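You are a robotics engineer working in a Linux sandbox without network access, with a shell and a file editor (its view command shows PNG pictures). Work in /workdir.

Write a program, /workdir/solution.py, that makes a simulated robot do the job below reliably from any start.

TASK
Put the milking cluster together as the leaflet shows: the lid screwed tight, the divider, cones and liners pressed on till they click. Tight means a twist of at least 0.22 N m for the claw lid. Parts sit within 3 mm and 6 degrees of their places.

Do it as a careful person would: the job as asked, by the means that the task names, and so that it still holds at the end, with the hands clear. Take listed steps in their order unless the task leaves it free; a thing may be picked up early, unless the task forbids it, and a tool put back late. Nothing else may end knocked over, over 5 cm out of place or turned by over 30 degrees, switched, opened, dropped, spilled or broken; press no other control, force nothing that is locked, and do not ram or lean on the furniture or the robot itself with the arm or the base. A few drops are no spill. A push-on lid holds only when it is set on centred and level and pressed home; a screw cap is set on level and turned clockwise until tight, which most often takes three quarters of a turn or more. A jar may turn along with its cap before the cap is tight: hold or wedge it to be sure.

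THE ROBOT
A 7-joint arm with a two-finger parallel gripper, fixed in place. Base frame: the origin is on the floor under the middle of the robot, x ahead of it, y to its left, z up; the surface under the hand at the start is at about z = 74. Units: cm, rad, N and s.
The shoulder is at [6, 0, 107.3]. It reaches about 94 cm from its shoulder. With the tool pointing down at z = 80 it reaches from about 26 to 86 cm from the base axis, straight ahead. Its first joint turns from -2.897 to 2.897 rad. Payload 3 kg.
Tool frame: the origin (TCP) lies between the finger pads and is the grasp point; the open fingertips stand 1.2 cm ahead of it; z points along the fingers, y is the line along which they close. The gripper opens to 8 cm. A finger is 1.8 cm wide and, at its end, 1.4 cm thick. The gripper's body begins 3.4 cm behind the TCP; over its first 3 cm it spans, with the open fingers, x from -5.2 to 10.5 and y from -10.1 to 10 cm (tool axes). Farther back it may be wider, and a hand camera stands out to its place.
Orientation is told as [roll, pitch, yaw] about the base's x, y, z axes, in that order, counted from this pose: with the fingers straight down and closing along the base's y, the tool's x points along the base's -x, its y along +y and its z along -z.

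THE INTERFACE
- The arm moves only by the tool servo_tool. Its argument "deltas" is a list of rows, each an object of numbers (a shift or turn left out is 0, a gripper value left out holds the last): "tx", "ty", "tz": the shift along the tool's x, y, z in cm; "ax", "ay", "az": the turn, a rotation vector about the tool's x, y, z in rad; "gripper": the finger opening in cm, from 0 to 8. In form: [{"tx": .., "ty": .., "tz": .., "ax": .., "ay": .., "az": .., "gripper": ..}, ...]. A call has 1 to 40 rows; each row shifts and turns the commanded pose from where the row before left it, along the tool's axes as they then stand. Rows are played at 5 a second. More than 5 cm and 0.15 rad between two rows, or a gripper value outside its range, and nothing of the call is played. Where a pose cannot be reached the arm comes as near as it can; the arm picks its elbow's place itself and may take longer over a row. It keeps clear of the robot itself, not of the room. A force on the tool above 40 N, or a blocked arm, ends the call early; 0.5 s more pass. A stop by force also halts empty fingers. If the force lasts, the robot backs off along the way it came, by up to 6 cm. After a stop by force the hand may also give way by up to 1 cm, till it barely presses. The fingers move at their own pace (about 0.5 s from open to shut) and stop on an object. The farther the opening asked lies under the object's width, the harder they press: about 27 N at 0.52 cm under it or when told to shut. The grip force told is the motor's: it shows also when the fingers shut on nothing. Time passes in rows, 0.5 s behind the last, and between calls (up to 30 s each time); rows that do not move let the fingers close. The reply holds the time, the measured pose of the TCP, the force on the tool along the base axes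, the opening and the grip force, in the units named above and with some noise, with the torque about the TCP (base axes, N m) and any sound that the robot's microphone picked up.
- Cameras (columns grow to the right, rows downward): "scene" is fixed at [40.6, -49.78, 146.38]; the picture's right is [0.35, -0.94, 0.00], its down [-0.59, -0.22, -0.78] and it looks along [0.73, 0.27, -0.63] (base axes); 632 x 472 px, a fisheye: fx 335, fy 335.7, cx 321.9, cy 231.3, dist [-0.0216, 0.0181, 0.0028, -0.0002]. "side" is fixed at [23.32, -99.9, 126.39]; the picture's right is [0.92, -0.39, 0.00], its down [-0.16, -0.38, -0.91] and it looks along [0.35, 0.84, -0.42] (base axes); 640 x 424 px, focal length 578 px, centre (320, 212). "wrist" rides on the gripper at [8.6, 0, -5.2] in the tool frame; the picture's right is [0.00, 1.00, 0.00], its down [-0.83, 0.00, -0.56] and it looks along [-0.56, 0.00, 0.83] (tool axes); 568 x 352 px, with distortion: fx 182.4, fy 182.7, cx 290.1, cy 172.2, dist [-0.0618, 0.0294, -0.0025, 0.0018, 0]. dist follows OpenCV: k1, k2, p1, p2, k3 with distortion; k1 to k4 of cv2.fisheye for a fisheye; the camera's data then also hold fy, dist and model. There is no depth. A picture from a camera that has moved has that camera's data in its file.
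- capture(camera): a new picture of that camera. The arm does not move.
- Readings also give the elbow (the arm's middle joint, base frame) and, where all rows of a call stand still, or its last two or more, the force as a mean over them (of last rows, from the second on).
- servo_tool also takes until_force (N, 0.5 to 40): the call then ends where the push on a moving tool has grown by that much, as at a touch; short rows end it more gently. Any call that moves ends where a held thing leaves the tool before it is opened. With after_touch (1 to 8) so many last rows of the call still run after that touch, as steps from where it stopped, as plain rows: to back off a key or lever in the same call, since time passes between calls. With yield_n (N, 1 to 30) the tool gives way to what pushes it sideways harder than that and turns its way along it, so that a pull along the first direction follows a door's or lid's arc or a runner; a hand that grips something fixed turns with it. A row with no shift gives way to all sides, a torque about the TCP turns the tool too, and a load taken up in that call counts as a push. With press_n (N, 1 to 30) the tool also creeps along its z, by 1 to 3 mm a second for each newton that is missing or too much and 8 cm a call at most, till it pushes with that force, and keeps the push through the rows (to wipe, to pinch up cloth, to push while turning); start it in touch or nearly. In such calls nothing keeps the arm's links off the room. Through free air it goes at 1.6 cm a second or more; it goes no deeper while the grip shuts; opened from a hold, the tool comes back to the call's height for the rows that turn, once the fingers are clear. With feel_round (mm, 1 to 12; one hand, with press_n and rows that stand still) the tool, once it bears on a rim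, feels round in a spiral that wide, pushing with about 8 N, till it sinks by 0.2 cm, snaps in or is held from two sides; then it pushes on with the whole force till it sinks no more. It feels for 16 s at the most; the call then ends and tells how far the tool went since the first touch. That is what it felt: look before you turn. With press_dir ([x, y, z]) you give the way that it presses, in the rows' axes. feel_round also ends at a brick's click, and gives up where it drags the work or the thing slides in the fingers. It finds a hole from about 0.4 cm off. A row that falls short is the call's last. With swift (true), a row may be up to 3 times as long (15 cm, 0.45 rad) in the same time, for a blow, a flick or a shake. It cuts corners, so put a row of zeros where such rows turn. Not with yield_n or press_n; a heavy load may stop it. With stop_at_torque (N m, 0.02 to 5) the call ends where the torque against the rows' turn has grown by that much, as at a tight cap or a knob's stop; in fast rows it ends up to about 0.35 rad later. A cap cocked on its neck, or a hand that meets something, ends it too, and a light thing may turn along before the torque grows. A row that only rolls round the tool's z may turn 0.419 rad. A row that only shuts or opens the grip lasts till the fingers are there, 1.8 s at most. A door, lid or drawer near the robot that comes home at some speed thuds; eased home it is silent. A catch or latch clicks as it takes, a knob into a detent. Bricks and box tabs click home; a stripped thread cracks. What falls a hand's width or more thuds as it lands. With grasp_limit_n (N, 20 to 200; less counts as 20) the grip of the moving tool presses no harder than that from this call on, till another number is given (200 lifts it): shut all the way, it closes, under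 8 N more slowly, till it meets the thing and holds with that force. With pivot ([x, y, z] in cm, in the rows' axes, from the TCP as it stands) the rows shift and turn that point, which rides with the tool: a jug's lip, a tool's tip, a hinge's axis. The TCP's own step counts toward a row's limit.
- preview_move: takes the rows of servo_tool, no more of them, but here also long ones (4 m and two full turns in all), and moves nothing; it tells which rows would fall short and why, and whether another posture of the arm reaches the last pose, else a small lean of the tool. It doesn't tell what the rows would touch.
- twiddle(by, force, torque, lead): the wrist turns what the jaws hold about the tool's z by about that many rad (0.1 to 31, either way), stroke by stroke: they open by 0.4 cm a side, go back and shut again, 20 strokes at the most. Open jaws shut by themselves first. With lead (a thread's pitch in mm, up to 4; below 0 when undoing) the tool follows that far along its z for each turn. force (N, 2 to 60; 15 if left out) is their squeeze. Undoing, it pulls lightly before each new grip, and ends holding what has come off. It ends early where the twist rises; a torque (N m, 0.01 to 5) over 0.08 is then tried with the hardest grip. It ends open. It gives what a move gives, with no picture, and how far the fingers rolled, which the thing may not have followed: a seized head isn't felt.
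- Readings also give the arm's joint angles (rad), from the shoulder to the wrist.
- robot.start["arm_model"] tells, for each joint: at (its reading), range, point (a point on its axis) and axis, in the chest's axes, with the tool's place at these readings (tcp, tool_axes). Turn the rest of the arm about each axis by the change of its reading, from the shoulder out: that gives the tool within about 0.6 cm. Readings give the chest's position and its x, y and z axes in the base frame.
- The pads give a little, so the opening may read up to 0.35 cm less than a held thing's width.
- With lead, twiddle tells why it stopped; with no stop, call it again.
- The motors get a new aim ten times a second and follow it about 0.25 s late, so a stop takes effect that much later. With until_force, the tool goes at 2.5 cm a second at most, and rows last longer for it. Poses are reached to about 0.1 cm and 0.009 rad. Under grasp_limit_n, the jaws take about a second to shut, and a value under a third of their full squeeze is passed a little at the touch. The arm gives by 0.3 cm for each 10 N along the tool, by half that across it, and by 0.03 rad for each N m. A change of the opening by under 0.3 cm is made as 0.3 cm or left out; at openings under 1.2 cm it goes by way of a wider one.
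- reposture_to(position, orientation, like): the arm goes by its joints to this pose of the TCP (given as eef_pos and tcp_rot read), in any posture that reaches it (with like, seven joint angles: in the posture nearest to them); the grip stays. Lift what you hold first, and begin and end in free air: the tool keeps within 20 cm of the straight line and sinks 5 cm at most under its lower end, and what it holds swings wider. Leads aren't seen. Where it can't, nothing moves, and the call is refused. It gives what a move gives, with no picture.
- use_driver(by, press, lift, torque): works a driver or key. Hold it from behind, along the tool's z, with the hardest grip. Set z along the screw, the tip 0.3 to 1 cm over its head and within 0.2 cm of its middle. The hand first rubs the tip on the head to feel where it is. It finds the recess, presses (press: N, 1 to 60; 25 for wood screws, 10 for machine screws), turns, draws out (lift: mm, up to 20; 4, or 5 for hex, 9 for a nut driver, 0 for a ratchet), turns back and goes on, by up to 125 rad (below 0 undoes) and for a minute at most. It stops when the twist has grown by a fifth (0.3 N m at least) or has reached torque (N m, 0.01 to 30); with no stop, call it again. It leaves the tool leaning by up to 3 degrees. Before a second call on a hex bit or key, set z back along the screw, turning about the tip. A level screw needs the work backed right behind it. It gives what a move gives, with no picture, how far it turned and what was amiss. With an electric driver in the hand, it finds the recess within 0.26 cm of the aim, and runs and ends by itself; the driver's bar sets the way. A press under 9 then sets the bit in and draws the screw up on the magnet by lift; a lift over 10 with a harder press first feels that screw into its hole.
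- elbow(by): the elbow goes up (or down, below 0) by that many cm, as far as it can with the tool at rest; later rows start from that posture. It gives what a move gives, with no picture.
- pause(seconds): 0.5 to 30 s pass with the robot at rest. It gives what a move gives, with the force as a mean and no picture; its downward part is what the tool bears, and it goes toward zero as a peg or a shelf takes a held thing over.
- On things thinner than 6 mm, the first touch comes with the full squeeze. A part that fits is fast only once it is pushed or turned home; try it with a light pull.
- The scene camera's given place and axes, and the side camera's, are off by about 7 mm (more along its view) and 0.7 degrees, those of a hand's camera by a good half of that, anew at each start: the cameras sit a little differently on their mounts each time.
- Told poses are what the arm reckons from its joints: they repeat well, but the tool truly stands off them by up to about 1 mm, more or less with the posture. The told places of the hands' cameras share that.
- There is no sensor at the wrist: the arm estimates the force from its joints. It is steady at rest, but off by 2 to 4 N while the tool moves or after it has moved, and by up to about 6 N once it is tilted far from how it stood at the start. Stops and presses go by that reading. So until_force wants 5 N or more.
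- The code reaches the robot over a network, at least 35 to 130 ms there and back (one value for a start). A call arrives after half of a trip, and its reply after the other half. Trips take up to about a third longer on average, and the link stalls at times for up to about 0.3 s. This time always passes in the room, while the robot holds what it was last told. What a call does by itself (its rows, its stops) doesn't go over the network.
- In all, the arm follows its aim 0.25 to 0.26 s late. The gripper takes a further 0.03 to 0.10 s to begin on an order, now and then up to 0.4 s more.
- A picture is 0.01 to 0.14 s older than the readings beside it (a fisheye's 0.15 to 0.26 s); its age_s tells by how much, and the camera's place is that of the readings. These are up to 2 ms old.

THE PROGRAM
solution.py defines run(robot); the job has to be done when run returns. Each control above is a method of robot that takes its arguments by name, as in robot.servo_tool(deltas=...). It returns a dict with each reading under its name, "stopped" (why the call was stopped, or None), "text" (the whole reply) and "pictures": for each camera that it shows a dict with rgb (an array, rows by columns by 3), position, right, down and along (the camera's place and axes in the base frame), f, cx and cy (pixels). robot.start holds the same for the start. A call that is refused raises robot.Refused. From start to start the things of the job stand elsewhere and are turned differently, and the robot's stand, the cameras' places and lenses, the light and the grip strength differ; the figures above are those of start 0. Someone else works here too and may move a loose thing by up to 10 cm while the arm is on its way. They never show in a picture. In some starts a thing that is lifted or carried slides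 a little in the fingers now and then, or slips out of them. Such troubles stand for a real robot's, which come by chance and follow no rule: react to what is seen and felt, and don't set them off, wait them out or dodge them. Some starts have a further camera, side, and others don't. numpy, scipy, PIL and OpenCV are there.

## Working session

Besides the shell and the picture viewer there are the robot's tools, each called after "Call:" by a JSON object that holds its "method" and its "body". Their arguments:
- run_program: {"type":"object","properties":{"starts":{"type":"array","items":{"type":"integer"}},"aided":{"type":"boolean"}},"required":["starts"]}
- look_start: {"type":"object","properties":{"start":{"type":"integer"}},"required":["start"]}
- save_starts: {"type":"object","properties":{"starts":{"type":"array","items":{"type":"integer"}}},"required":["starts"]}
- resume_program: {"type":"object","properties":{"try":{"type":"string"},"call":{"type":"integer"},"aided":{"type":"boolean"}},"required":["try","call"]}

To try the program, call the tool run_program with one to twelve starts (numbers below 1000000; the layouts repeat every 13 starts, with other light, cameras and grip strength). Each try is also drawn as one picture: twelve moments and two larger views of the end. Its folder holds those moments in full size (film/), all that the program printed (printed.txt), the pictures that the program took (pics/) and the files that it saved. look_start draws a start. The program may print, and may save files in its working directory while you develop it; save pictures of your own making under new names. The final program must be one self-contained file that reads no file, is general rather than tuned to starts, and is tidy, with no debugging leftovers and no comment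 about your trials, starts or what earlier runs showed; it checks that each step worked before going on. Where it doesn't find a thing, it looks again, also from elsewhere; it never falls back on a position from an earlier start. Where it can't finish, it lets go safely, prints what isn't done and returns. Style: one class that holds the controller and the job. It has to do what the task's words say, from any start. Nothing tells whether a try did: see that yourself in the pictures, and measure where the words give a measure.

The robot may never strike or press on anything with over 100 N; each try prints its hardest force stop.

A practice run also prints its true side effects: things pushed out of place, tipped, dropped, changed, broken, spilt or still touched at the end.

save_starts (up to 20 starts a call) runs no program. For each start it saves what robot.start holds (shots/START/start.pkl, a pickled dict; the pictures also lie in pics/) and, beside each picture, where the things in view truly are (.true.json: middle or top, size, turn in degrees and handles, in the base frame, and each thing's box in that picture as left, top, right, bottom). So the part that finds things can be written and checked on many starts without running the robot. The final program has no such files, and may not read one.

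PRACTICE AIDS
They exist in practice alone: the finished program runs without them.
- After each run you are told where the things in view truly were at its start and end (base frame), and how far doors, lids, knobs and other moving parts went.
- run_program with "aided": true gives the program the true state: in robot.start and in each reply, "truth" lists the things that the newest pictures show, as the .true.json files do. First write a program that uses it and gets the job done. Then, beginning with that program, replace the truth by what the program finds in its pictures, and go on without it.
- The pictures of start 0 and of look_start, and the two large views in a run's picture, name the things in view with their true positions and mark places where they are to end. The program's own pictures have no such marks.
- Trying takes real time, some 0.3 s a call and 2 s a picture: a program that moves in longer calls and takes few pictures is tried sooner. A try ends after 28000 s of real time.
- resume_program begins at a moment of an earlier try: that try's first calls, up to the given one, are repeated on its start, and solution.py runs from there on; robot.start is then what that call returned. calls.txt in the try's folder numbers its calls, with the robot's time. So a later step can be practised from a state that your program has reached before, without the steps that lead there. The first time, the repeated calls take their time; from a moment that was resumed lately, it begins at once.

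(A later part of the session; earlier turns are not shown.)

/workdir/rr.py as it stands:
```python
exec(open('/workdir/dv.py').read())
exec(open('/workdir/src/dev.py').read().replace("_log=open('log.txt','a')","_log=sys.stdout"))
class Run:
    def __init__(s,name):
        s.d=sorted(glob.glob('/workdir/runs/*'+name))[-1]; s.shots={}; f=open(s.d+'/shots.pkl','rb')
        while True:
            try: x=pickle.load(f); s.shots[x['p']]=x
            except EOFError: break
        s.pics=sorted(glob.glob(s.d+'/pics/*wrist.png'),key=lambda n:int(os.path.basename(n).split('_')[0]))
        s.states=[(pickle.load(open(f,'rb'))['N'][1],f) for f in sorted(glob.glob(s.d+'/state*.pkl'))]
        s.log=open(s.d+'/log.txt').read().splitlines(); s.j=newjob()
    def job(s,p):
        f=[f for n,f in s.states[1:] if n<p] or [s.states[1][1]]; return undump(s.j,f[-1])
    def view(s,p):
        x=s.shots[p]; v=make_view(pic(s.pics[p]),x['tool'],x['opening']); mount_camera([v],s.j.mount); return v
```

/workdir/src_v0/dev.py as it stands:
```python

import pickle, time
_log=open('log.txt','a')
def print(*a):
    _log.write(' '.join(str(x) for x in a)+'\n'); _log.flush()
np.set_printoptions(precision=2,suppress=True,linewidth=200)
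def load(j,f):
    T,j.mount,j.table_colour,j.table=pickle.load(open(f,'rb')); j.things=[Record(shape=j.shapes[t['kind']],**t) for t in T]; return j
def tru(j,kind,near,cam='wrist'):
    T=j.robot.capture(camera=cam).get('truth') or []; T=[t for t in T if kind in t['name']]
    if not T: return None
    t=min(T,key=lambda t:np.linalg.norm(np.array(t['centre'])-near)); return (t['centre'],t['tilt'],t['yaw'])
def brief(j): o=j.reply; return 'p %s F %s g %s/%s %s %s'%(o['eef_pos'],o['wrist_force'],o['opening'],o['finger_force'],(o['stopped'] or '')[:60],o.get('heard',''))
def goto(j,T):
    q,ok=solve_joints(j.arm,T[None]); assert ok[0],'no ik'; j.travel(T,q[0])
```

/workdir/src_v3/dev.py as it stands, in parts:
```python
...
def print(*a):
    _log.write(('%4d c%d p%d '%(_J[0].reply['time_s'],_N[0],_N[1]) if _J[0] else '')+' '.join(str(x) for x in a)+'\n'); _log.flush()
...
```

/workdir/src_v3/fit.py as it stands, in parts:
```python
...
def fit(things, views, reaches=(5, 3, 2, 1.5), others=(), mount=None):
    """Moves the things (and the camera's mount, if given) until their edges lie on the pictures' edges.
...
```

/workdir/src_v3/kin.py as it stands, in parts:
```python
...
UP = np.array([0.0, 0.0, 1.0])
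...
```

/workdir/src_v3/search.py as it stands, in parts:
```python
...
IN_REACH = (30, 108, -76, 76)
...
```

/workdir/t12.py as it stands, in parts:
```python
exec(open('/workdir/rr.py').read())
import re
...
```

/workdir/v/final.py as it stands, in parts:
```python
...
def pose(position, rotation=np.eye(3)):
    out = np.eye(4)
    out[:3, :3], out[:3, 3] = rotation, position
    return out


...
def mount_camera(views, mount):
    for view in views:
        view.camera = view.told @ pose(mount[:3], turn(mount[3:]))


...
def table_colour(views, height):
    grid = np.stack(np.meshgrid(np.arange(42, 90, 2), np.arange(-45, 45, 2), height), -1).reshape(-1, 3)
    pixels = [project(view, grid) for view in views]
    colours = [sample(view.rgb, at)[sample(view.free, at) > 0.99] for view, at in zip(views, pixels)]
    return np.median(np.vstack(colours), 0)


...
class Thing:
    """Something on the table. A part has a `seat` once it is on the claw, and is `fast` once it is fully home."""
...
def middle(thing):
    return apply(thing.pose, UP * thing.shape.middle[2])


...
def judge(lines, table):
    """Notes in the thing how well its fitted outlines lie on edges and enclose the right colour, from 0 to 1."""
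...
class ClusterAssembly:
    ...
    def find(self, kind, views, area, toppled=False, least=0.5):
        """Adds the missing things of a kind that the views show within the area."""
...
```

Call:
{"method": "run_program", "body": {"starts": [105,102,106], "aided": true}}

```text
start 105: the program ran to its end; ended at 2915 s after 2015 calls; force stops 2, the hardest at 40 N; side effects: none; picture: runs/035_start105/film.png
truly, at the start (base frame, cm): valve ball middle [59.7, 5.9, 75.0], turned -165.0 degrees; claw seal middle [78.0, 30.0, 75.8], turned -90.0 degrees; teat cup shell middle [78.3, -3.0, 79.9], turned 69.0 degrees; teat cup shell middle [46.6, -18.8, 79.9], turned -139.0 degrees; teat cup shell middle [67.5, -27.8, 79.9], turned -62.0 degrees; teat cup shell middle [57.6, -41.8, 79.9], turned 157.0 degrees; claw lid middle [92.0, 21.4, 76.0], turned -101.0 degrees; air divider middle [67.7, -14.0, 75.6], turned -45.0 degrees; amber sight cone middle [47.8, 22.2, 76.1], turned -16.0 degrees; teat cup liner middle [53.4, -3.9, 76.1], turned 93.0 degrees; amber sight cone middle [64.9, 20.9, 76.1], turned 88.0 degrees; teat cup liner middle [54.4, -17.3, 76.3], turned 75.0 degrees; amber sight cone middle [67.8, 12.5, 76.1], turned 119.0 degrees; teat cup liner middle [78.3, -14.3, 76.1], turned 114.0 degrees; amber sight cone middle [57.1, 22.7, 76.1], turned -120.0 degrees; teat cup liner middle [71.7, -55.4, 76.1], turned -165.0 degrees
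truly, at the end (base frame, cm): valve ball middle [67.1, -8.0, 77.2], turned -137.0 degrees; claw seal middle [67.1, -8.0, 78.7], turned -153.0 degrees; teat cup shell middle [60.0, -1.7, 86.4], turned -87.0 degrees; teat cup shell middle [72.9, -14.4, 86.4], turned -91.0 degrees; teat cup shell middle [72.9, -1.6, 86.4], turned -90.0 degrees; teat cup shell middle [60.1, -14.4, 86.4], turned -91.0 degrees; claw lid middle [67.0, -8.0, 80.9], turned 98.0 degrees; air divider middle [67.0, -8.0, 83.0], turned 1.0 degrees; amber sight cone middle [60.6, -14.4, 80.2], turned -100.0 degrees; teat cup liner middle [73.5, -1.6, 90.2], turned -145.0 degrees; amber sight cone middle [73.4, -14.4, 80.2], turned 55.0 degrees; teat cup liner middle [73.5, -14.4, 90.2], turned -134.0 degrees; amber sight cone middle [73.4, -1.6, 80.2], turned 92.0 degrees; teat cup liner middle [60.6, -1.6, 90.2], turned -146.0 degrees; amber sight cone middle [60.6, -1.6, 80.2], turned -122.0 degrees; teat cup liner middle [60.6, -14.4, 90.2], turned 168.0 degrees

start 102: the program ran to its end; ended at 3158 s after 2275 calls; force stops 0; side effects: none; picture: runs/035_start102/film.png
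truly, at the start (base frame, cm): valve ball middle [84.0, 38.1, 75.0], turned -167.0 degrees; claw seal middle [73.7, 30.0, 75.8], turned -90.0 degrees; teat cup shell middle [56.8, -14.2, 79.9], turned 116.0 degrees; teat cup shell middle [57.6, -37.0, 79.9], turned -53.0 degrees; teat cup shell middle [71.5, -62.9, 79.9], turned 177.0 degrees; teat cup shell middle [63.1, -49.9, 79.9], turned -170.0 degrees; claw lid middle [66.7, 12.2, 76.5], turned 51.0 degrees; air divider middle [57.8, 35.0, 75.1], turned -79.0 degrees; amber sight cone middle [81.4, 1.9, 76.1], turned -152.0 degrees; teat cup liner middle [75.2, -7.1, 76.6], turned 37.0 degrees; amber sight cone middle [70.6, 39.3, 76.1], turned -124.0 degrees; teat cup liner middle [53.0, -48.5, 76.1], turned 98.0 degrees; amber sight cone middle [58.9, 14.2, 76.1], turned -178.0 degrees; teat cup liner middle [76.1, -16.7, 76.3], turned -18.0 degrees; amber sight cone middle [56.9, -3.1, 76.1], turned 75.0 degrees; teat cup liner middle [70.3, -34.1, 76.3], turned 103.0 degrees
truly, at the end (base frame, cm): valve ball middle [67.0, -7.9, 77.2], turned 134.0 degrees; claw seal middle [67.0, -8.0, 78.7], turned -106.0 degrees; teat cup shell middle [72.8, -1.6, 86.4], turned -88.0 degrees; teat cup shell middle [72.8, -14.4, 86.4], turned -89.0 degrees; teat cup shell middle [60.0, -14.4, 86.4], turned -88.0 degrees; teat cup shell middle [60.0, -1.6, 86.4], turned -89.0 degrees; claw lid middle [67.0, -8.0, 80.9], turned -149.0 degrees; air divider middle [67.0, -8.0, 83.0], turned -86.0 degrees; amber sight cone middle [73.4, -14.4, 80.2], turned -148.0 degrees; teat cup liner middle [75.2, -7.1, 76.6], turned 37.0 degrees; amber sight cone middle [60.6, -14.4, 80.2], turned -158.0 degrees; teat cup liner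 middle [60.6, -1.6, 90.2], turned -147.0 degrees; amber sight cone middle [60.6, -1.6, 80.2], turned -178.0 degrees; teat cup liner middle [73.4, -14.4, 90.2], turned -123.0 degrees; amber sight cone middle [73.4, -1.6, 80.2], turned 45.0 degrees; teat cup liner middle [73.4, -1.6, 90.2], turned -178.0 degrees

start 106: the program ran to its end; ended at 1901 s after 1398 calls; force stops 0; side effects: none; picture: runs/035_start106/film.png
truly, at the start (base frame, cm): valve ball middle [73.8, 47.9, 75.0], turned -179.0 degrees; claw seal middle [78.0, 40.0, 75.8], turned -90.0 degrees; teat cup shell middle [78.4, 2.0, 79.9], turned 64.0 degrees; teat cup shell middle [61.5, -17.3, 79.9], turned 5.0 degrees; teat cup shell middle [44.3, -5.1, 79.9], turned -72.0 degrees; teat cup shell middle [63.4, -33.5, 79.9], turned -160.0 degrees; claw lid middle [77.4, 12.0, 76.3], turned -132.0 degrees; air divider middle [66.5, 7.4, 75.6], turned -24.0 degrees; amber sight cone middle [48.5, 17.3, 76.1], turned -80.0 degrees; teat cup liner middle [69.0, -19.3, 76.1], turned -84.0 degrees; amber sight cone middle [51.2, 29.1, 76.1], turned -102.0 degrees; teat cup liner middle [55.3, 0.9, 76.1], turned 62.0 degrees; amber sight cone middle [52.4, 7.6, 76.1], turned -57.0 degrees; teat cup liner middle [51.2, -32.3, 76.1], turned 147.0 degrees; amber sight cone middle [57.5, 33.9, 76.1], turned 177.0 degrees; teat cup liner middle [82.0, -35.1, 76.3], turned 138.0 degrees
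truly, at the end (base frame, cm): valve ball middle [66.9, 2.0, 77.2], turned 53.0 degrees; claw seal middle [67.0, 2.0, 78.7], turned -108.0 degrees; teat cup shell middle [60.0, 8.4, 86.4], turned -88.0 degrees; teat cup shell middle [72.8, 8.4, 86.4], turned -89.0 degrees; teat cup shell middle [72.8, -4.5, 86.4], turned -88.0 degrees; teat cup shell middle [60.0, -4.4, 86.4], turned -88.0 degrees; claw lid middle [67.0, 2.0, 80.9], turned 41.0 degrees; air divider middle [67.0, 2.0, 83.0], turned 1.0 degrees; amber sight cone middle [73.4, -4.4, 80.2], turned -137.0 degrees; teat cup liner middle [60.6, 8.4, 90.2], turned -114.0 degrees; amber sight cone middle [60.6, 8.4, 80.2], turned -111.0 degrees; teat cup liner middle [73.4, 8.4, 90.2], turned -143.0 degrees; amber sight cone middle [73.4, 8.4, 80.2], turned -99.0 degrees; teat cup liner middle [73.4, -4.4, 90.2], turned 154.0 degrees; amber sight cone middle [60.6, -4.4, 80.2], turned 116.0 degrees; teat cup liner middle [60.6, -4.4, 90.2], turned -136.0 degrees
```

```bash
cd /workdir; for s in 105 102 106; do echo "== $s"; grep "TROUBLE\|FLIPPED\|HEARD\|STOP\|Not done\|assembled\|^ *[0-9]* c[0-9]* p[0-9]* clear\|Giving" runs/035_start$s/log.txt | cut -c1-170 | head -28; done; head -34 runs/035_start102/log.txt | cut -c1-200
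```

```text
== 105
 150 c93 p24 clear liner [ 78.18 -14.23  76.57] t77 y-108 e0.44 c0.76 m0.87
 185 c116 p26   STOP servo_tool  at 40 N  [76.87, -17.73, 78.25] ['advance', 'clear_away', 'carry_out', 'pick']
 316 c211 p38 TROUBLE the seal has moved [77.85 30.04 76.05] p [75.19, 30.64, 80.29] F [1.1, -0.9, -0.6] g 2.44/0.1   
 632 c469 p64 TROUBLE the lid is not where it was [91.77 21.31 76.66] p [89.49, 20.63, 79.35] F [2.5, -1.8, 2.1] g 7.98/0.2   
 686 c511 p69 TROUBLE there is no way to set the lid down None p [84.44, 21.29, 83.7] F [-0.4, -1.0, 0.1] g 5.85/28.9   
 719 c536 p72 clear shell [77.76 -2.76 80.35] t0 y7 e0.71 c0.71 m0.83 n1
1217 c779 p105 TROUBLE the fingers missed the divider [ 67.15 -14.41  76.22] p [67.17, -14.69, 77.81] F [0.6, -0.9, 5.3] g 0.0/18.9   
1273 c823 p112   STOP servo_tool  at 40 N  [67.8, -14.47, 78.34] ['advance', 'install', 'carry_out', 'pick']
1275 c823 p112 TROUBLE the fingers met something at the divider [ 68.15 -14.    75.55] p [67.8, -14.47, 78.34] F [0.8, -0.5, 1.4] g 4.59/0.1 stopped in row 5: the force o
1328 c863 p119 TROUBLE the fingers met something at the divider [ 68.11 -13.99  75.55] p [67.84, -14.44, 78.16] F [0.6, -0.1, 1.6] g 4.59/0.1 stopped in row 6: the force 
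1383 c906 p126 TROUBLE the fingers met something at the divider [ 68.27 -14.03  75.55] p [68.06, -14.75, 78.83] F [0.0, 0.2, 1.6] g 4.59/0.1 stopped in row 4: the force o
1730 c1085 p171 TROUBLE a divider is nowhere to be seen [67.3  -7.98 76.8 ] p [61.02, -4.83, 87.31] F [0.8, -1.0, -0.6] g 7.98/0.0   
2430 c1634 p233 TROUBLE the liner is not where it was [ 54.19 -17.56  76.81] p [48.87, -20.27, 79.83] F [1.4, -0.8, 1.8] g 7.36/0.0   
2914 c2015 p279 Not done: 1 seal, 1 lid not properly in place.
== 102
  88 c70 p18 clear liner [75.13 -7.09 76.58] t77 y-94 e0.82 c0.98 m1.21
 126 c85 p20 TROUBLE the fingers met something at the liner [75.09 -7.   76.58] p [74.98, -9.77, 79.15] F [-0.8, -1.1, 2.2] g 7.41/0.2 stopped in row 5: the force on the 
 144 c100 p23 clear liner [ 76.06 -16.69  76.13] t77 y-147 e0.85 c0.99 m1.17
 366 c270 p41 clear shell [ 56.24 -14.42  79.9 ] t0 y27 e0.87 c0.87 m1.18 n70
1596 c1241 p139 TROUBLE no liner can be taken [75.11 -7.11 76.58] p [60.54, -1.57, 104.72] F [2.1, 0.0, -1.7] g 2.37/0.1   
1658 c1291 p150 TROUBLE no liner can be taken [75.14 -7.13 76.58] p [59.89, -17.04, 97.76] F [-0.4, 0.0, 0.6] g 7.99/0.0   
2080 c1547 p204 TROUBLE a liner is nowhere to be seen [66.95 -8.03 76.8 ] p [53.24, -17.03, 99.82] F [-0.7, 0.4, -0.3] g 6.31/0.0   
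2148 c1597 p215 TROUBLE no liner can be taken [75.14 -7.11 76.58] p [59.88, -16.96, 97.74] F [0.4, 0.9, -0.1] g 7.99/0.2   
2214 c1648 p226 TROUBLE no liner can be taken [75.12 -7.13 76.57] p [59.93, -16.94, 97.82] F [0.9, 1.4, -1.9] g 7.99/0.1   
2527 c1839 p273 TROUBLE a liner is nowhere to be seen [66.95 -8.03 76.8 ] p [59.88, -16.95, 97.78] F [-1.1, -0.4, -1.7] g 7.99/0.0   
2598 c1890 p284 TROUBLE no liner can be taken [75.15 -7.1  76.58] p [59.86, -16.94, 97.75] F [0.4, 0.3, -0.9] g 7.99/0.0   
2665 c1941 p295 TROUBLE no liner can be taken [75.13 -7.13 76.58] p [59.74, -17.01, 97.85] F [0.1, 0.4, -0.1] g 7.99/0.1   
2717 c1975 p303 TROUBLE no liner can be taken [ 62.53 -12.42  76.12] p [56.08, -16.0, 93.97] F [1.0, 1.8, -1.6] g 7.99/0.0   
3020 c2172 p352 TROUBLE a liner is nowhere to be seen [66.95 -8.03 76.8 ] p [59.91, -16.98, 97.74] F [-0.8, 1.0, 0.5] g 7.99/0.0   
3087 c2223 p363 TROUBLE no liner can be taken [75.15 -7.11 76.58] p [59.81, -17.03, 97.73] F [-0.6, 0.9, -0.7] g 7.99/0.0   
3151 c2274 p374 TROUBLE no liner can be taken [75.12 -7.11 76.58] p [59.89, -17.0, 97.77] F [1.9, 1.8, 0.6] g 7.99/0.1   
3151 c2274 p374 Giving up: no liner can be taken.
3158 c2275 p374 Not done: 1 liner not properly in place.
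== 106
 289 c202 p31 clear shell [77.89  2.35 79.9 ] t0 y-32 e0.82 c0.82 m1.12 n21
 344 c247 p38 TROUBLE the lid is not where it was [77.32 11.96 76.45] p [77.27, 11.99, 79.29] F [0.1, -0.5, -1.1] g 7.99/0.1   
 370 c269 p43 TROUBLE the lid is not where it was [77.32 11.96 76.45] p [77.32, 11.95, 79.38] F [0.9, 0.1, -2.0] g 7.99/0.1   
1638 c1233 p151 clear rack [ 75.38 -31.86  77.98] t0 y172 e0.61 c0.61 m0.76
1900 c1398 p171 The cluster is assembled.
  49 c46 p14   found claw [67.08 -7.74 76.8 ] t0 y0 e0.53 c0.53 m0.74
  49 c46 p14   found rack [ 77.96 -37.53  77.98] t0 y0 e0.68 c0.68 m0.86
  49 c46 p14   found leaflet [95.4  -8.03 87.02] t0 y-0 e0.63 c0.63 m0.88
  49 c46 p14   found board [73.6  21.01 74.8 ] t0 y-0 e0.67 c0.67 m1.15
  88 c70 p18   found shell [ 63.2  -50.52  79.9 ] t0 y99 e0.86 c0.86 m1.19 n70
  88 c70 p18   found shell [ 56.25 -14.42  79.9 ] t0 y27 e0.87 c0.87 m1.18 n70
  88 c70 p18   found shell [ 58.03 -36.64  79.9 ] t0 y-144 e0.85 c0.85 m1.17 n60
  88 c70 p18   found shell [ 71.4  -63.49  79.9 ] t0 y86 e0.85 c0.85 m1.13 n101
  88 c70 p18   found liner [ 52.96 -48.52  76.13] t77 y-84 e0.94 c0.98 m1.31
  88 c70 p18   found liner [ 70.28 -34.21  76.13] t77 y-141 e0.84 c0.99 m1.26
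  88 c70 p18   found liner [75.15 -7.11 76.58] t77 y-94 e0.82 c0.98 m1.21
  88 c70 p18   found liner [ 76.03 -16.69  76.13] t77 y-146 e0.79 c0.98 m1.17
  88 c70 p18   found lid [66.65 12.25 76.51] t9 y-0 e0.79 c0.85 m1.25
  88 c70 p18   found cone [70.5  39.27 76.15] t0 y-0 e0.90 c0.90 m1.27
  88 c70 p18   found cone [81.35  1.9  76.15] t0 y0 e0.88 c0.74 m1.09
  88 c70 p18   found cone [56.86 -3.07 76.15] t0 y0 e0.86 c0.68 m1.06
  88 c70 p18   found cone [58.87 14.2  76.15] t0 y-0 e0.87 c0.65 m1.01
  88 c70 p18   found seal [73.67 29.97 75.8 ] t0 y-0 e0.97 c1.00 m1.46
  88 c70 p18   found ball [83.9  38.13 74.96] t0 y0 e0.95 c0.99 m1.40
  88 c70 p18   found divider [57.74 34.96 75.1 ] t0 y13 e0.85 c0.92 m1.36 n203
  88 c70 p18 surveyed claw [66.95 -8.03 76.8 ] t0 y-0 e0.53 c0.53 m0.74 [-0.18 -0.17 -0.14 -0.   -0.   -0.  ] [ 53.59 102.04 -60.61  36.08]
  88 c70 p18 clear liner [75.13 -7.09 76.58] t77 y-94 e0.82 c0.98 m1.21
  88 c70 p18 plan liner [75.13 -7.09 76.58] t77 y-94 e0.82 c0.98 m1.21 spare cost 1.0 w5.4 d0.0 lean-96 tilt21 []
 115 c75 p19   track liner [75.07 -7.02 76.58] t77 y-95 e0.73 c0.99 m1.21 shift 0.10 turn -0.3 | true-est [ 0.13 -0.08  0.02] tilt 77 yaw 37
 120 c80 p20   track liner [75.09 -7.   76.58] t77 y-95 e0.76 c0.99 m1.21 shift 0.03 turn -0.0 | true-est [ 0.11 -0.1   0.02] tilt 77 yaw 37
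 126 c85 p20 TROUBLE the fingers met something at the liner [75.09 -7.   76.58] p [74.98, -9.77, 79.15] F [-0.8, -1.1, 2.2] g 7.41/0.2 stopped in row 5: the force on the tool changed by as much as was
 144 c100 p23 clear liner [ 76.06 -16.69  76.13] t77 y-147 e0.85 c0.99 m1.17
 144 c100 p23 plan liner [ 76.06 -16.69  76.13] t77 y-147 e0.85 c0.99 m1.17 spare cost 3.2 w2.7 d3.1 lean88 tilt14 []
 156 c105 p24   track liner [ 75.85 -16.74  76.13] t77 y-145 e0.63 c0.99 m1.17 shift 0.21 turn 1.7 | true-est [0.25 0.04 0.17] tilt 80 yaw -18
 162 c111 p25   track liner [ 75.78 -16.7   76.13] t77 y-146 e0.55 c0.96 m1.17 shift 0.08 turn -0.6 | true-est [ 0.32 -0.    0.17] tilt 80 yaw -18
 171 c118 p25   gripped p [73.17, -17.91, 79.93] F [-1.5, 1.2, -2.4] g 1.69/41.2  
 173 c119 p25   lifted [0. 0. 8.] p [73.26, -17.97, 87.99] F [0.4, 0.8, -3.1] g 1.69/40.9  
 178 c124 p26   hold liner e0.14 [ 0.45 -0.   -0.44] across 0.36 1.0 | true-est [ 0.19 -0.08  0.18] tilt 83 yaw -49
 192 c134 p28   set down liner [59.86 25.75 76.13] t77 y-157 e0.86 c0.99 m1.17 | true-est [ 0.04 -0.05 -0.03] tilt 77 yaw -21
```

```bash
cd /workdir && head -42 runs/035_start105/log.txt | cut -c1-220; cat pv.py | head -20
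```

```text
  51 c47 p14   found claw [67.81 -8.01 76.8 ] t0 y0 e0.30 c0.30 m0.49
  51 c47 p14   found board [78.54 21.26 74.8 ] t0 y0 e0.33 c0.33 m0.70
  89 c70 p18   found shell [ 47.33 -19.35  79.9 ] t0 y132 e0.53 c0.53 m0.83 n32
  89 c70 p18   found shell [ 68.47 -27.49  79.9 ] t0 y-151 e0.50 c0.50 m0.75 n33
  89 c70 p18   found shell [ 57.86 -42.49  79.9 ] t0 y66 e0.47 c0.47 m0.71 n44
  89 c70 p18   found shell [77.77 -2.82 80.35] t0 y169 e0.44 c0.44 m0.65 n6
  89 c70 p18   found liner [53.77 -3.89 76.13] t77 y-88 e0.59 c0.86 m1.12
  89 c70 p18   found liner [ 54.73 -17.16  76.83] t82 y-155 e0.58 c0.87 m1.04
  89 c70 p18   found liner [ 72.32 -55.78  76.13] t77 y-20 e0.46 c0.72 m0.89
  89 c70 p18   found liner [ 78.12 -14.14  77.17] t78 y-108 e0.44 c0.76 m0.87
  89 c70 p18   found lid [92.59 21.79 76.  ] t0 y-7 e0.44 c0.68 m0.91
  89 c70 p18   found cone [65.16 21.25 76.53] t1 y-0 e0.63 c0.93 m1.13
  89 c70 p18   found cone [57.3  23.03 76.53] t1 y-0 e0.79 c0.83 m1.11
  89 c70 p18   found cone [68.16 12.75 76.15] t0 y0 e0.53 c0.89 m1.02
  89 c70 p18   found cone [48.07 22.66 76.15] t0 y0 e0.55 c0.77 m1.00
  89 c70 p18   found seal [77.63 29.65 76.41] t2 y-0 e0.58 c0.68 m0.89
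  89 c70 p18   found ball [60.08  6.17 74.96] t0 y-0 e0.68 c0.81 m1.11
  89 c70 p18   found divider [ 68.18 -14.02  75.55] t0 y46 e0.49 c0.79 m0.94 n116
 126 c77 p20   confirm shell [ 68.1  -27.43  80.29] t1 y-152 e0.77 c0.77 m0.85 n11 | true-est [-0.11 -0.11 -0.38] tilt 0 yaw -62 [(1, 0.85), (0, 0.6), (90, 0.18), (180, 0.41)]
 138 c85 p22   confirm shell [ 57.49 -42.28  80.27] t1 y66 e0.83 c0.83 m0.90 n9 | true-est [-0.12 -0.03 -0.37] tilt 0 yaw 157 [(1, 0.89), (1, 0.9), (90, 0.18), (180, 0.43)]
 150 c93 p24   confirm shell [77.76 -2.76 80.35] t0 y7 e0.71 c0.71 m0.83 n1 | true-est [-0.   -0.3  -0.45] tilt 0 yaw 69 [(0, 0.82), (0, 0.83), (90, 0.36), (180, 0.38)]
 150 c93 p24 surveyed claw [67.3  -7.98 76.8 ] t0 y0 e0.30 c0.30 m0.49 [ 0.09 -0.37  0.77  0.   -0.01  0.01] [ 47.85  92.37 -54.77  30.04]
 150 c93 p24 clear liner [ 78.18 -14.23  76.57] t77 y-108 e0.44 c0.76 m0.87
 150 c93 p24 plan liner [ 78.18 -14.23  76.57] t77 y-108 e0.44 c0.76 m0.87 spare cost 1.7 w5.4 d0.7 lean64 tilt23 []
 169 c100 p25   track liner [ 78.13 -14.42  76.57] t77 y-108 e0.63 c0.87 m0.87 shift 0.19 turn 0.2 | true-est [ 0.17  0.12 -0.47] tilt 77 yaw 114
 175 c106 p26   track liner [ 78.14 -14.37  76.57] t77 y-108 e0.33 c0.80 m0.87 shift 0.05 turn -0.6 | true-est [ 0.16  0.07 -0.47] tilt 77 yaw 114
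 185 c116 p26   STOP servo_tool  at 40 N  [76.87, -17.73, 78.25] ['advance', 'clear_away', 'carry_out', 'pick']
 187 c117 p26   gripped p [76.86, -17.69, 78.3] F [1.7, -1.1, 2.6] g 3.53/26.7  
 189 c118 p26   lifted [0. 0. 8.] p [76.83, -17.73, 86.23] F [0.8, -0.8, 0.0] g 3.53/26.4  
 201 c127 p27   hold liner e0.36 [ 0.48  0.14 -1.33] across 0.34 10.0 | true-est [ 0.34 -0.34 -0.32] tilt 83 yaw -110
 217 c139 p29   set down liner [ 48.11 -55.17  76.13] t77 y128 e0.50 c0.84 m0.87 | true-est [ 0.29 -0.13 -0.03] tilt 77 yaw -94
 217 c139 p29 plan ball [59.89  6.05 74.96] t0 y-0 e0.68 c0.81 m1.11 seat cost 0.9 w2.0 d0.4 lean0 tilt0 []
 239 c146 p30   track ball [59.76  5.5  74.96] t0 y-0 e0.85 c0.96 m1.11 shift 0.56 turn -0.0 | true-est [-0.06  0.4   0.04] tilt 0 yaw -165
 247 c152 p31   track ball [59.8   5.39 74.96] t0 y-0 e0.79 c0.96 m1.11 shift 0.11 turn 0.0 | true-est [-0.1   0.51  0.04] tilt 0 yaw -165
 258 c162 p31   gripped p [59.8, 5.42, 75.37] F [1.0, -2.2, 0.1] g 1.85/29.1  
 260 c163 p31   lifted [0. 0. 8.] p [59.78, 5.39, 83.42] F [0.5, -1.7, -0.1] g 1.82/28.6  
 271 c172 p32   hold ball e0.78 [ 0.32  0.01 -0.28] across 0.03 0.0 | true-est [-0.43  0.29  0.01] tilt 0 yaw -115
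 277 c178 p32   lowered 0.02 p [67.3, -8.0, 80.93] F [0.7, 0.2, 0.5] g 1.82/29.1   | true-est [-0.52  0.31  0.08] tilt 0 yaw -115
 283 c183 p33   inspect ball [67.   -8.05 77.2 ] t0 y-30 e0.34 c0.47 m1.11 [-0.31 -0.08  0.  ] | true-est [ 0.1   0.05 -0.  ] tilt 159 yaw -137
 300 c199 p36   inspect ball [67.47 -8.05 77.2 ] t0 y-30 e0.56 c0.55 m1.11 [ 0.17 -0.07  0.  ] | true-est [-0.37  0.05 -0.  ] tilt 159 yaw -137
 300 c199 p36 plan seal [77.76 29.8  76.05] t4 y-0 e0.58 c0.68 m0.89 seat cost 1.1 w0.4 d0.8 lean0 tilt4 []
 309 c205 p37   track seal [77.83 30.06 76.05] t4 y3 e0.61 c0.81 m0.89 shift 0.27 turn 3.2 | true-est [ 0.17 -0.06 -0.25] tilt 0 yaw -90
import sys,glob,cv2,numpy as np,os
r=sorted(glob.glob('/workdir/runs/*'+sys.argv[1]+'*'))[-1]; f=sorted(glob.glob(r+'/pics/*wrist.png'),key=lambda s:int(os.path.basename(s).split('_')[0]))
crop=os.environ.get('CROP'); ims=[]
for i in map(int,sys.argv[2:]):
    im=cv2.imread(f[i])
    if crop: im=cv2.resize(im[60:290,175:405],None,fx=float(crop),fy=float(crop),interpolation=cv2.INTER_CUBIC)
    cv2.putText(im,str(i),(4,18),0,.6,(0,0,255),2); ims.append(im)
c=int(os.environ.get('COLS',3)); h,w=ims[0].shape[:2]; M=np.zeros((h*((len(ims)+c-1)//c),w*c,3),np.uint8)
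for i,im in enumerate(ims): M[i//c*h:i//c*h+h,i%c*w:i%c*w+w]=im
cv2.imwrite('/workdir/v/a.png',M)
```

```bash
cd /workdir && grep -h surveyed runs/03[0-5]*/log.txt | cut -c14-130 | awk '{print}' | tail -42
```

```text
surveyed claw [67.13 -8.05 76.8 ] t0 y-0 e0.52 c0.52 m0.82 [ 0.17 -0.21  0.06 -0.   -0.01  0.  ] [ 49.38 102.28 -54.4
surveyed claw [66.98 -7.96 76.8 ] t0 y0 e0.44 c0.44 m0.68 [ 0.07  0.16  0.15 -0.01 -0.   -0.  ] [ 47.59 102.16 -54.41
surveyed claw [67.    2.07 76.8 ] t0 y-0 e0.32 c0.32 m0.58 [ 0.26 -0.23  0.49  0.01  0.   -0.  ] [ 54.6  102.07 -46.9
surveyed claw [66.97 -7.93 76.8 ] t0 y-0 e0.35 c0.35 m0.56 [ 0.84  0.54  0.82 -0.   -0.01  0.  ] [ 43.28 102.12 -54.7
surveyed claw [67.04 12.   76.8 ] t0 y0 e0.51 c0.51 m0.71 [ 0.    0.1  -0.35  0.    0.01 -0.  ] [ 48.76 102.18 -32.12
surveyed claw [66.98  6.9  76.8 ] t0 y-0 e0.38 c0.38 m0.59 [ 0.32 -0.02  0.23 -0.01  0.01  0.  ] [ 46.01 102.14 -44.0
surveyed claw [67.03 -8.11 76.8 ] t0 y-0 e0.34 c0.34 m0.59 [-0.36  0.06  0.61 -0.   -0.   -0.01] [ 49.29 102.16 -54.5
surveyed claw [67.03 -7.95 76.8 ] t0 y-0 e0.41 c0.41 m0.62 [ 0.8   0.12 -0.58  0.    0.    0.  ] [ 47.73 102.19 -54.5
surveyed claw [66.98  1.9  76.8 ] t0 y-0 e0.54 c0.54 m0.80 [ 0.14 -0.3   0.1  -0.   -0.   -0.  ] [ 44.75 102.52 -44.0
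surveyed claw [67.05 -7.98 76.8 ] t0 y-0 e0.47 c0.47 m0.75 [ 0.34  0.18 -0.32 -0.    0.   -0.  ] [ 43.56 102.18 -54.6
surveyed claw [67.04 11.89 76.8 ] t0 y-0 e0.50 c0.50 m0.74 [-0.15  0.09  0.19 -0.01 -0.    0.  ] [ 48.79 102.28 -32.2
surveyed claw [67.08  7.04 76.8 ] t0 y-0 e0.44 c0.44 m0.67 [ 0.01  0.17  0.05 -0.01 -0.01  0.01] [ 46.06 102.28 -43.8
surveyed claw [67.12  2.07 76.8 ] t0 y-0 e0.41 c0.41 m0.66 [ 0.17  0.3  -0.65  0.   -0.01 -0.  ] [ 46.11 102.58 -47.1
surveyed claw [67.03 -8.1  76.8 ] t0 y-0 e0.34 c0.34 m0.60 [-0.35  0.06  0.61 -0.   -0.   -0.01] [ 49.3  102.17 -54.5
surveyed claw [66.97  1.98 76.8 ] t0 y0 e0.39 c0.39 m0.64 [ 0.26 -0.14  0.78 -0.    0.01  0.  ] [ 54.59 102.03 -46.95
surveyed claw [67.08  7.08 76.8 ] t0 y0 e0.53 c0.53 m0.82 [ 0.13 -0.15 -0.24 -0.01  0.   -0.  ] [ 51.11 102.23 -36.75
surveyed claw [67.06 -7.97 76.8 ] t0 y-0 e0.47 c0.47 m0.74 [ 0.34  0.19 -0.31 -0.    0.   -0.  ] [ 43.57 102.17 -54.6
surveyed claw [66.95  6.88 76.8 ] t0 y0 e0.50 c0.50 m0.75 [ 0.3   0.07 -0.07 -0.    0.    0.  ] [ 46.18 101.85 -36.98
surveyed claw [67.03  1.84 76.8 ] t0 y-0 e0.37 c0.37 m0.59 [ 0.36  0.33  0.04 -0.01 -0.   -0.  ] [ 45.74 102.18 -44.5
surveyed claw [67.12  7.16 76.8 ] t0 y-0 e0.41 c0.41 m0.64 [-0.1  -0.11 -0.02  0.01 -0.01  0.  ] [ 48.5  102.31 -43.5
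surveyed claw [67.03 -7.97 76.8 ] t0 y-0 e0.39 c0.39 m0.57 [ 0.12  0.    0.6   0.    0.01 -0.  ] [ 53.69 102.1  -60.5
surveyed claw [67.03 -8.09 76.8 ] t0 y-0 e0.34 c0.34 m0.59 [-0.35  0.07  0.6  -0.   -0.   -0.01] [ 49.28 102.17 -54.5
surveyed claw [66.95  6.88 76.8 ] t0 y0 e0.50 c0.50 m0.74 [ 0.28  0.08 -0.07 -0.    0.   -0.  ] [ 46.17 101.87 -36.99
surveyed claw [67.11  7.16 76.8 ] t0 y-0 e0.40 c0.40 m0.63 [-0.09 -0.11 -0.02  0.01 -0.01  0.  ] [ 48.49 102.32 -43.5
surveyed claw [67.   -7.99 76.8 ] t0 y-0 e0.54 c0.54 m0.82 [ 0.34 -0.12 -0.09 -0.    0.   -0.  ] [ 47.69 102.19 -54.5
surveyed claw [67.08  2.05 76.8 ] t0 y-0 e0.56 c0.56 m0.83 [ 0.06  0.1  -0.06 -0.   -0.    0.  ] [ 44.84 102.61 -43.8
surveyed claw [66.89  1.88 76.8 ] t0 y-0 e0.47 c0.47 m0.76 [-0.2   0.2  -0.14 -0.01 -0.   -0.  ] [ 54.43 102.06 -47.1
surveyed claw [66.92  6.93 76.8 ] t0 y-0 e0.44 c0.44 m0.74 [ 0.42  0.46  0.19  0.   -0.01  0.  ] [ 50.95 102.07 -36.8
surveyed claw [66.95 -8.03 76.8 ] t0 y-0 e0.53 c0.53 m0.74 [-0.18 -0.17 -0.14 -0.   -0.   -0.  ] [ 53.59 102.04 -60.6
surveyed claw [67.3  -7.98 76.8 ] t0 y0 e0.30 c0.30 m0.49 [ 0.09 -0.37  0.77  0.   -0.01  0.01] [ 47.85  92.37 -54.77
surveyed claw [66.97  2.06 76.8 ] t0 y-0 e0.52 c0.52 m0.76 [-0.05 -0.2  -0.27 -0.   -0.   -0.  ] [ 44.76 102.47 -43.8
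```

```bash
cd /workdir && cat dv.py | cut -c1-220 | head -30; python pv.py 035_start105 3 7 8 15 16 18
```

```text
exec(open('/workdir/off.py').read())
exec(open('/workdir/src/hand.py').read()); exec(''.join(l for f in sorted(glob.glob('/workdir/src/job*.py')) for l in open(f) if 'claw = Thing' not in l or '# dbg' not in l))
def newjob(s=3): return ClusterAssembly(Record(start=pickle.load(open(f'/workdir/shots/{s}/start.pkl','rb'))))
def save(j,f): pickle.dump(([{k:v for k,v in vars(t).items() if k!='shape'} for t in j.things],j.mount,j.table_colour,j.table),open(f,'wb'))
def load(j,f):
    T,j.mount,j.table_colour,j.table=pickle.load(open(f,'rb')); j.things=[Record(shape=j.shapes[t['kind']],**t) for t in T]; return j
def vs_truth(t,TR):
    c=apply(t.pose,t.shape.middle if t.kind=='shell' else UP*t.shape.middle[2]); Q=[q for q in TR if t.kind==q['name'].split()[-1]]
    if not Q: return '(%.1f %.1f %.0f)'%(*c[:2],np.degrees(yaw_of(t.pose)))
    q=min(Q,key=lambda q:np.linalg.norm(c-q['centre'])); o='e%.1f t%.0f/%d'%(np.linalg.norm(c-q['centre']),tilt_of(t.pose),q['tilt'])
    if t.kind in NIPPLES: o+=' y%.0f n%.0f'%(np.degrees(wrapped(yaw_of(t.pose)-np.radians(q['yaw']-90),NIPPLES[t.kind])),t.nipples)
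    return o
COL={'claw':(120,90,60),'rack':(160,160,160),'leaflet':(200,200,120),'board':(230,230,230),'shell':(90,160,90),'liner':(0,0,0),'lid':(255,120,0),'cone':(0,170,255),'seal':(0,0,255),'ball':(0,90,255),'divider':(120,0,120)
def topmap(j,box=(45,100,-62,10),k=7,tag='',balls=None):
    im=np.full((int((box[1]-box[0])*k),int((box[3]-box[2])*k),3),(170,205,225),np.uint8); px=lambda p:np.c_[(box[3]-p[:,1])*k,(box[1]-p[:,0])*k].astype(int)
    for r in (80,85,90): cv2.circle(im,tuple(px(np.array([[6.,0]]))[0].tolist()),int(r*k),(140,170,190),1)
    for t in j.things:
        for q in px(apply(t.pose,t.shape.points)): cv2.circle(im,tuple(q.tolist()),1,COL[t.kind],-1)
    if balls is not None:
        for q,r in zip(px(balls),balls[:,3]): cv2.circle(im,tuple(q.tolist()),int(r*k),(0,0,200),1)
    cv2.putText(im,tag,(4,18),0,.7,(0,0,255),2); cv2.rectangle(im,(0,0),im.shape[1::-1],(0,0,0),2); return im
```

View /workdir/v/a.png

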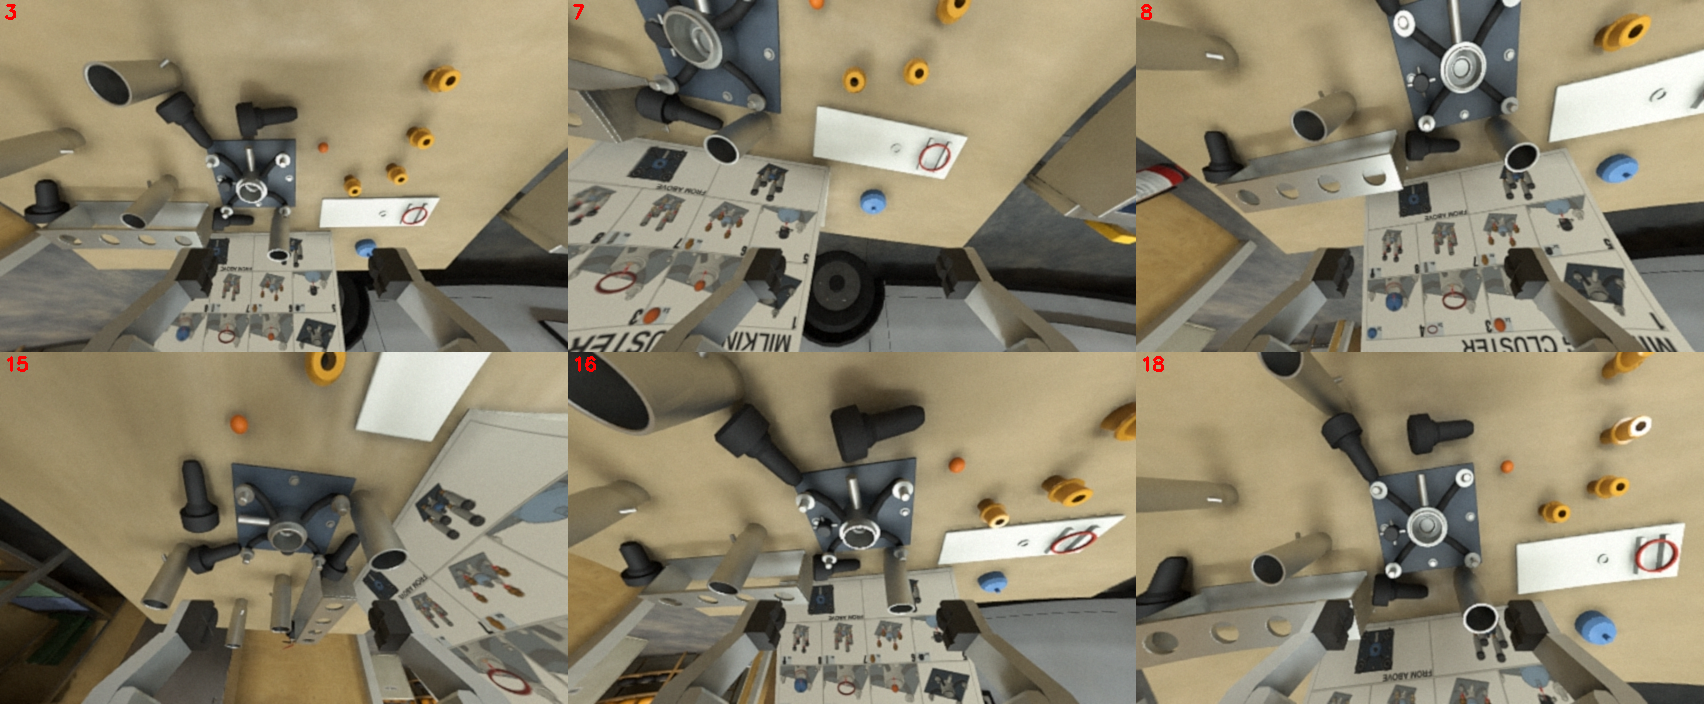

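```bash
cd /workdir && cat > t13.py <<'EOF'
exec(open('/workdir/rr.py').read())
import time
def truth_things(j,R):
    T={}
    for p in range(1,15):
        for q in R.shots[p]['truth']: T.setdefault((q['name'],tuple(np.round(np.array(q['centre'])[:2]/2))),q)
    out=[]
    for q in T.values():
        k=q['name'].split()[-1]
        if k in ('cone','ball','lid','seal') and (q['tilt']<2 or k=='ball'):
            out.append(Thing(k,j.shapes[k],pose(np.array(q['centre'])-UP*j.shapes[k].middle[2])))
    return out
for name in sys.argv[1:]:
    R=Run(name); j=R.j; j.mount=np.zeros(6); views=[R.view(p) for p in range(1,19)]
    s=[l for l in R.log if 'surveyed' in l][0]; y=float(s.split('[')[1].split()[1]); y=min((-8,2,7,12),key=lambda v:abs(v-y))
    things=[Thing('claw',j.shapes['claw'],pose((67,y,74)))]+truth_things(j,R)
    for t in things: t.slack=np.full(6,1e-5)
    m=np.zeros(6)
    lines=fit(things,views,(12,10,8,6,5,4,3,3,2,2,1.5),mount=m)
    j.table_colour=table_colour(views,74)
    judge([l for l in lines if l.thing is things[0]],j.table_colour)
    sys.stdout.write('%s true mount %s %s claw e%.2f | used %s\n'%(name,m[:3].round(2),np.degrees(m[3:]).round(2),things[0].edges,s[s.index(' e'):][:60]))
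EOF
python t13.py 035_start105 033_start52 030_start42 032_start57 032_start55 2>&1 | cut -c1-200
```

```text
035_start105 true mount [ 0.12 -0.61  0.87] [ 0.17 -0.69  0.35] claw e0.64 | used  e0.30 c0.30 m0.49 [ 0.09 -0.37  0.77  0.   -0.01  0.01] [ 4
033_start52 true mount [-0.31 -0.02  0.59] [-0.39 -0.08 -0.47] claw e0.63 | used  e0.34 c0.34 m0.59 [-0.35  0.07  0.6  -0.   -0.   -0.01] [ 4
030_start42 true mount [ 0.23 -0.22  0.52] [ 0.54  0.08 -0.12] claw e0.62 | used  e0.32 c0.32 m0.58 [ 0.26 -0.23  0.49  0.01  0.   -0.  ] [ 5
032_start57 true mount [ 0.33  0.14 -0.32] [-0.06  0.02 -0.26] claw e0.72 | used  e0.47 c0.47 m0.74 [ 0.34  0.19 -0.31 -0.    0.   -0.  ] [ 4
032_start55 true mount [ 0.25 -0.16  0.81] [-0.23  0.58  0.13] claw e0.67 | used  e0.39 c0.39 m0.64 [ 0.26 -0.14  0.78 -0.    0.01  0.  ] [ 5
```

```bash
cd /workdir && cat > t14.py <<'EOF'
exec(open('/workdir/rr.py').read())
import time,builtins
R=Run('035_start105'); j=R.j; j.mount=np.zeros(6); views=[R.view(p) for p in range(1,19)]
j.table_colour=table_colour(views[:14],74); j.things=[]; j.dismissed=[]
j.find('claw',views[:14],IN_REACH,least=0.4); c=j.things[0]; P=c.pose
for V in (views[:14],views):
  for reaches in ((6,4,3,2,1.5),(10,6,4,3,2,1.5),(12,10,8,6,5,4,3,2,1.5)):
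    c.pose=P; m=np.zeros(6); mount_camera(views,m); s=''; t0=time.time()
    for k in range(3):
        judge(fit([c],V,reaches,mount=m),j.table_colour); s+=' | %s %s e%.2f'%(c.pose[:2,3].round(2),m[:3].round(2),c.edges)
    builtins.print(len(V),reaches[0],s,'%.1fs'%(time.time()-t0))
EOF
python t14.py 2>&1 | cut -c1-220
```

```text
  found claw [67.81 -8.01 76.8 ] t0 y0 e0.30 c0.30 m0.49
14 6  | [67.71 -7.99] [-0.09 -0.15  0.36] e0.38 | [67.56 -7.94] [ 0.07 -0.25  0.71] e0.47 | [67.34 -8.03] [ 0.12 -0.27  0.84] e0.54 0.9s
14 10  | [67.65 -7.95] [ 0.02 -0.42  0.55] e0.41 | [67.37 -8.02] [ 0.12 -0.32  0.82] e0.53 | [66.93 -8.04] [ 0.13 -0.63  0.83] e0.65 1.2s
14 12  | [67.43 -7.98] [ 0.14 -0.32  0.8 ] e0.51 | [66.93 -8.04] [ 0.13 -0.63  0.84] e0.65 | [66.93 -8.04] [ 0.13 -0.63  0.84] e0.65 1.8s
18 6  | [67.58 -8.01] [-0.11 -0.26  0.41] e0.39 | [67.2 -8. ] [ 0.07 -0.56  0.75] e0.52 | [66.94 -8.04] [ 0.11 -0.62  0.83] e0.66 1.3s
18 10  | [67.35 -7.98] [ 0.03 -0.5   0.65] e0.46 | [66.94 -8.04] [ 0.11 -0.62  0.83] e0.67 | [66.94 -8.04] [ 0.11 -0.62  0.83] e0.66 1.7s
18 12  | [66.94 -8.04] [ 0.11 -0.62  0.83] e0.66 | [66.94 -8.04] [ 0.11 -0.62  0.83] e0.66 | [66.94 -8.04] [ 0.11 -0.62  0.83] e0.66 2.6s
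```

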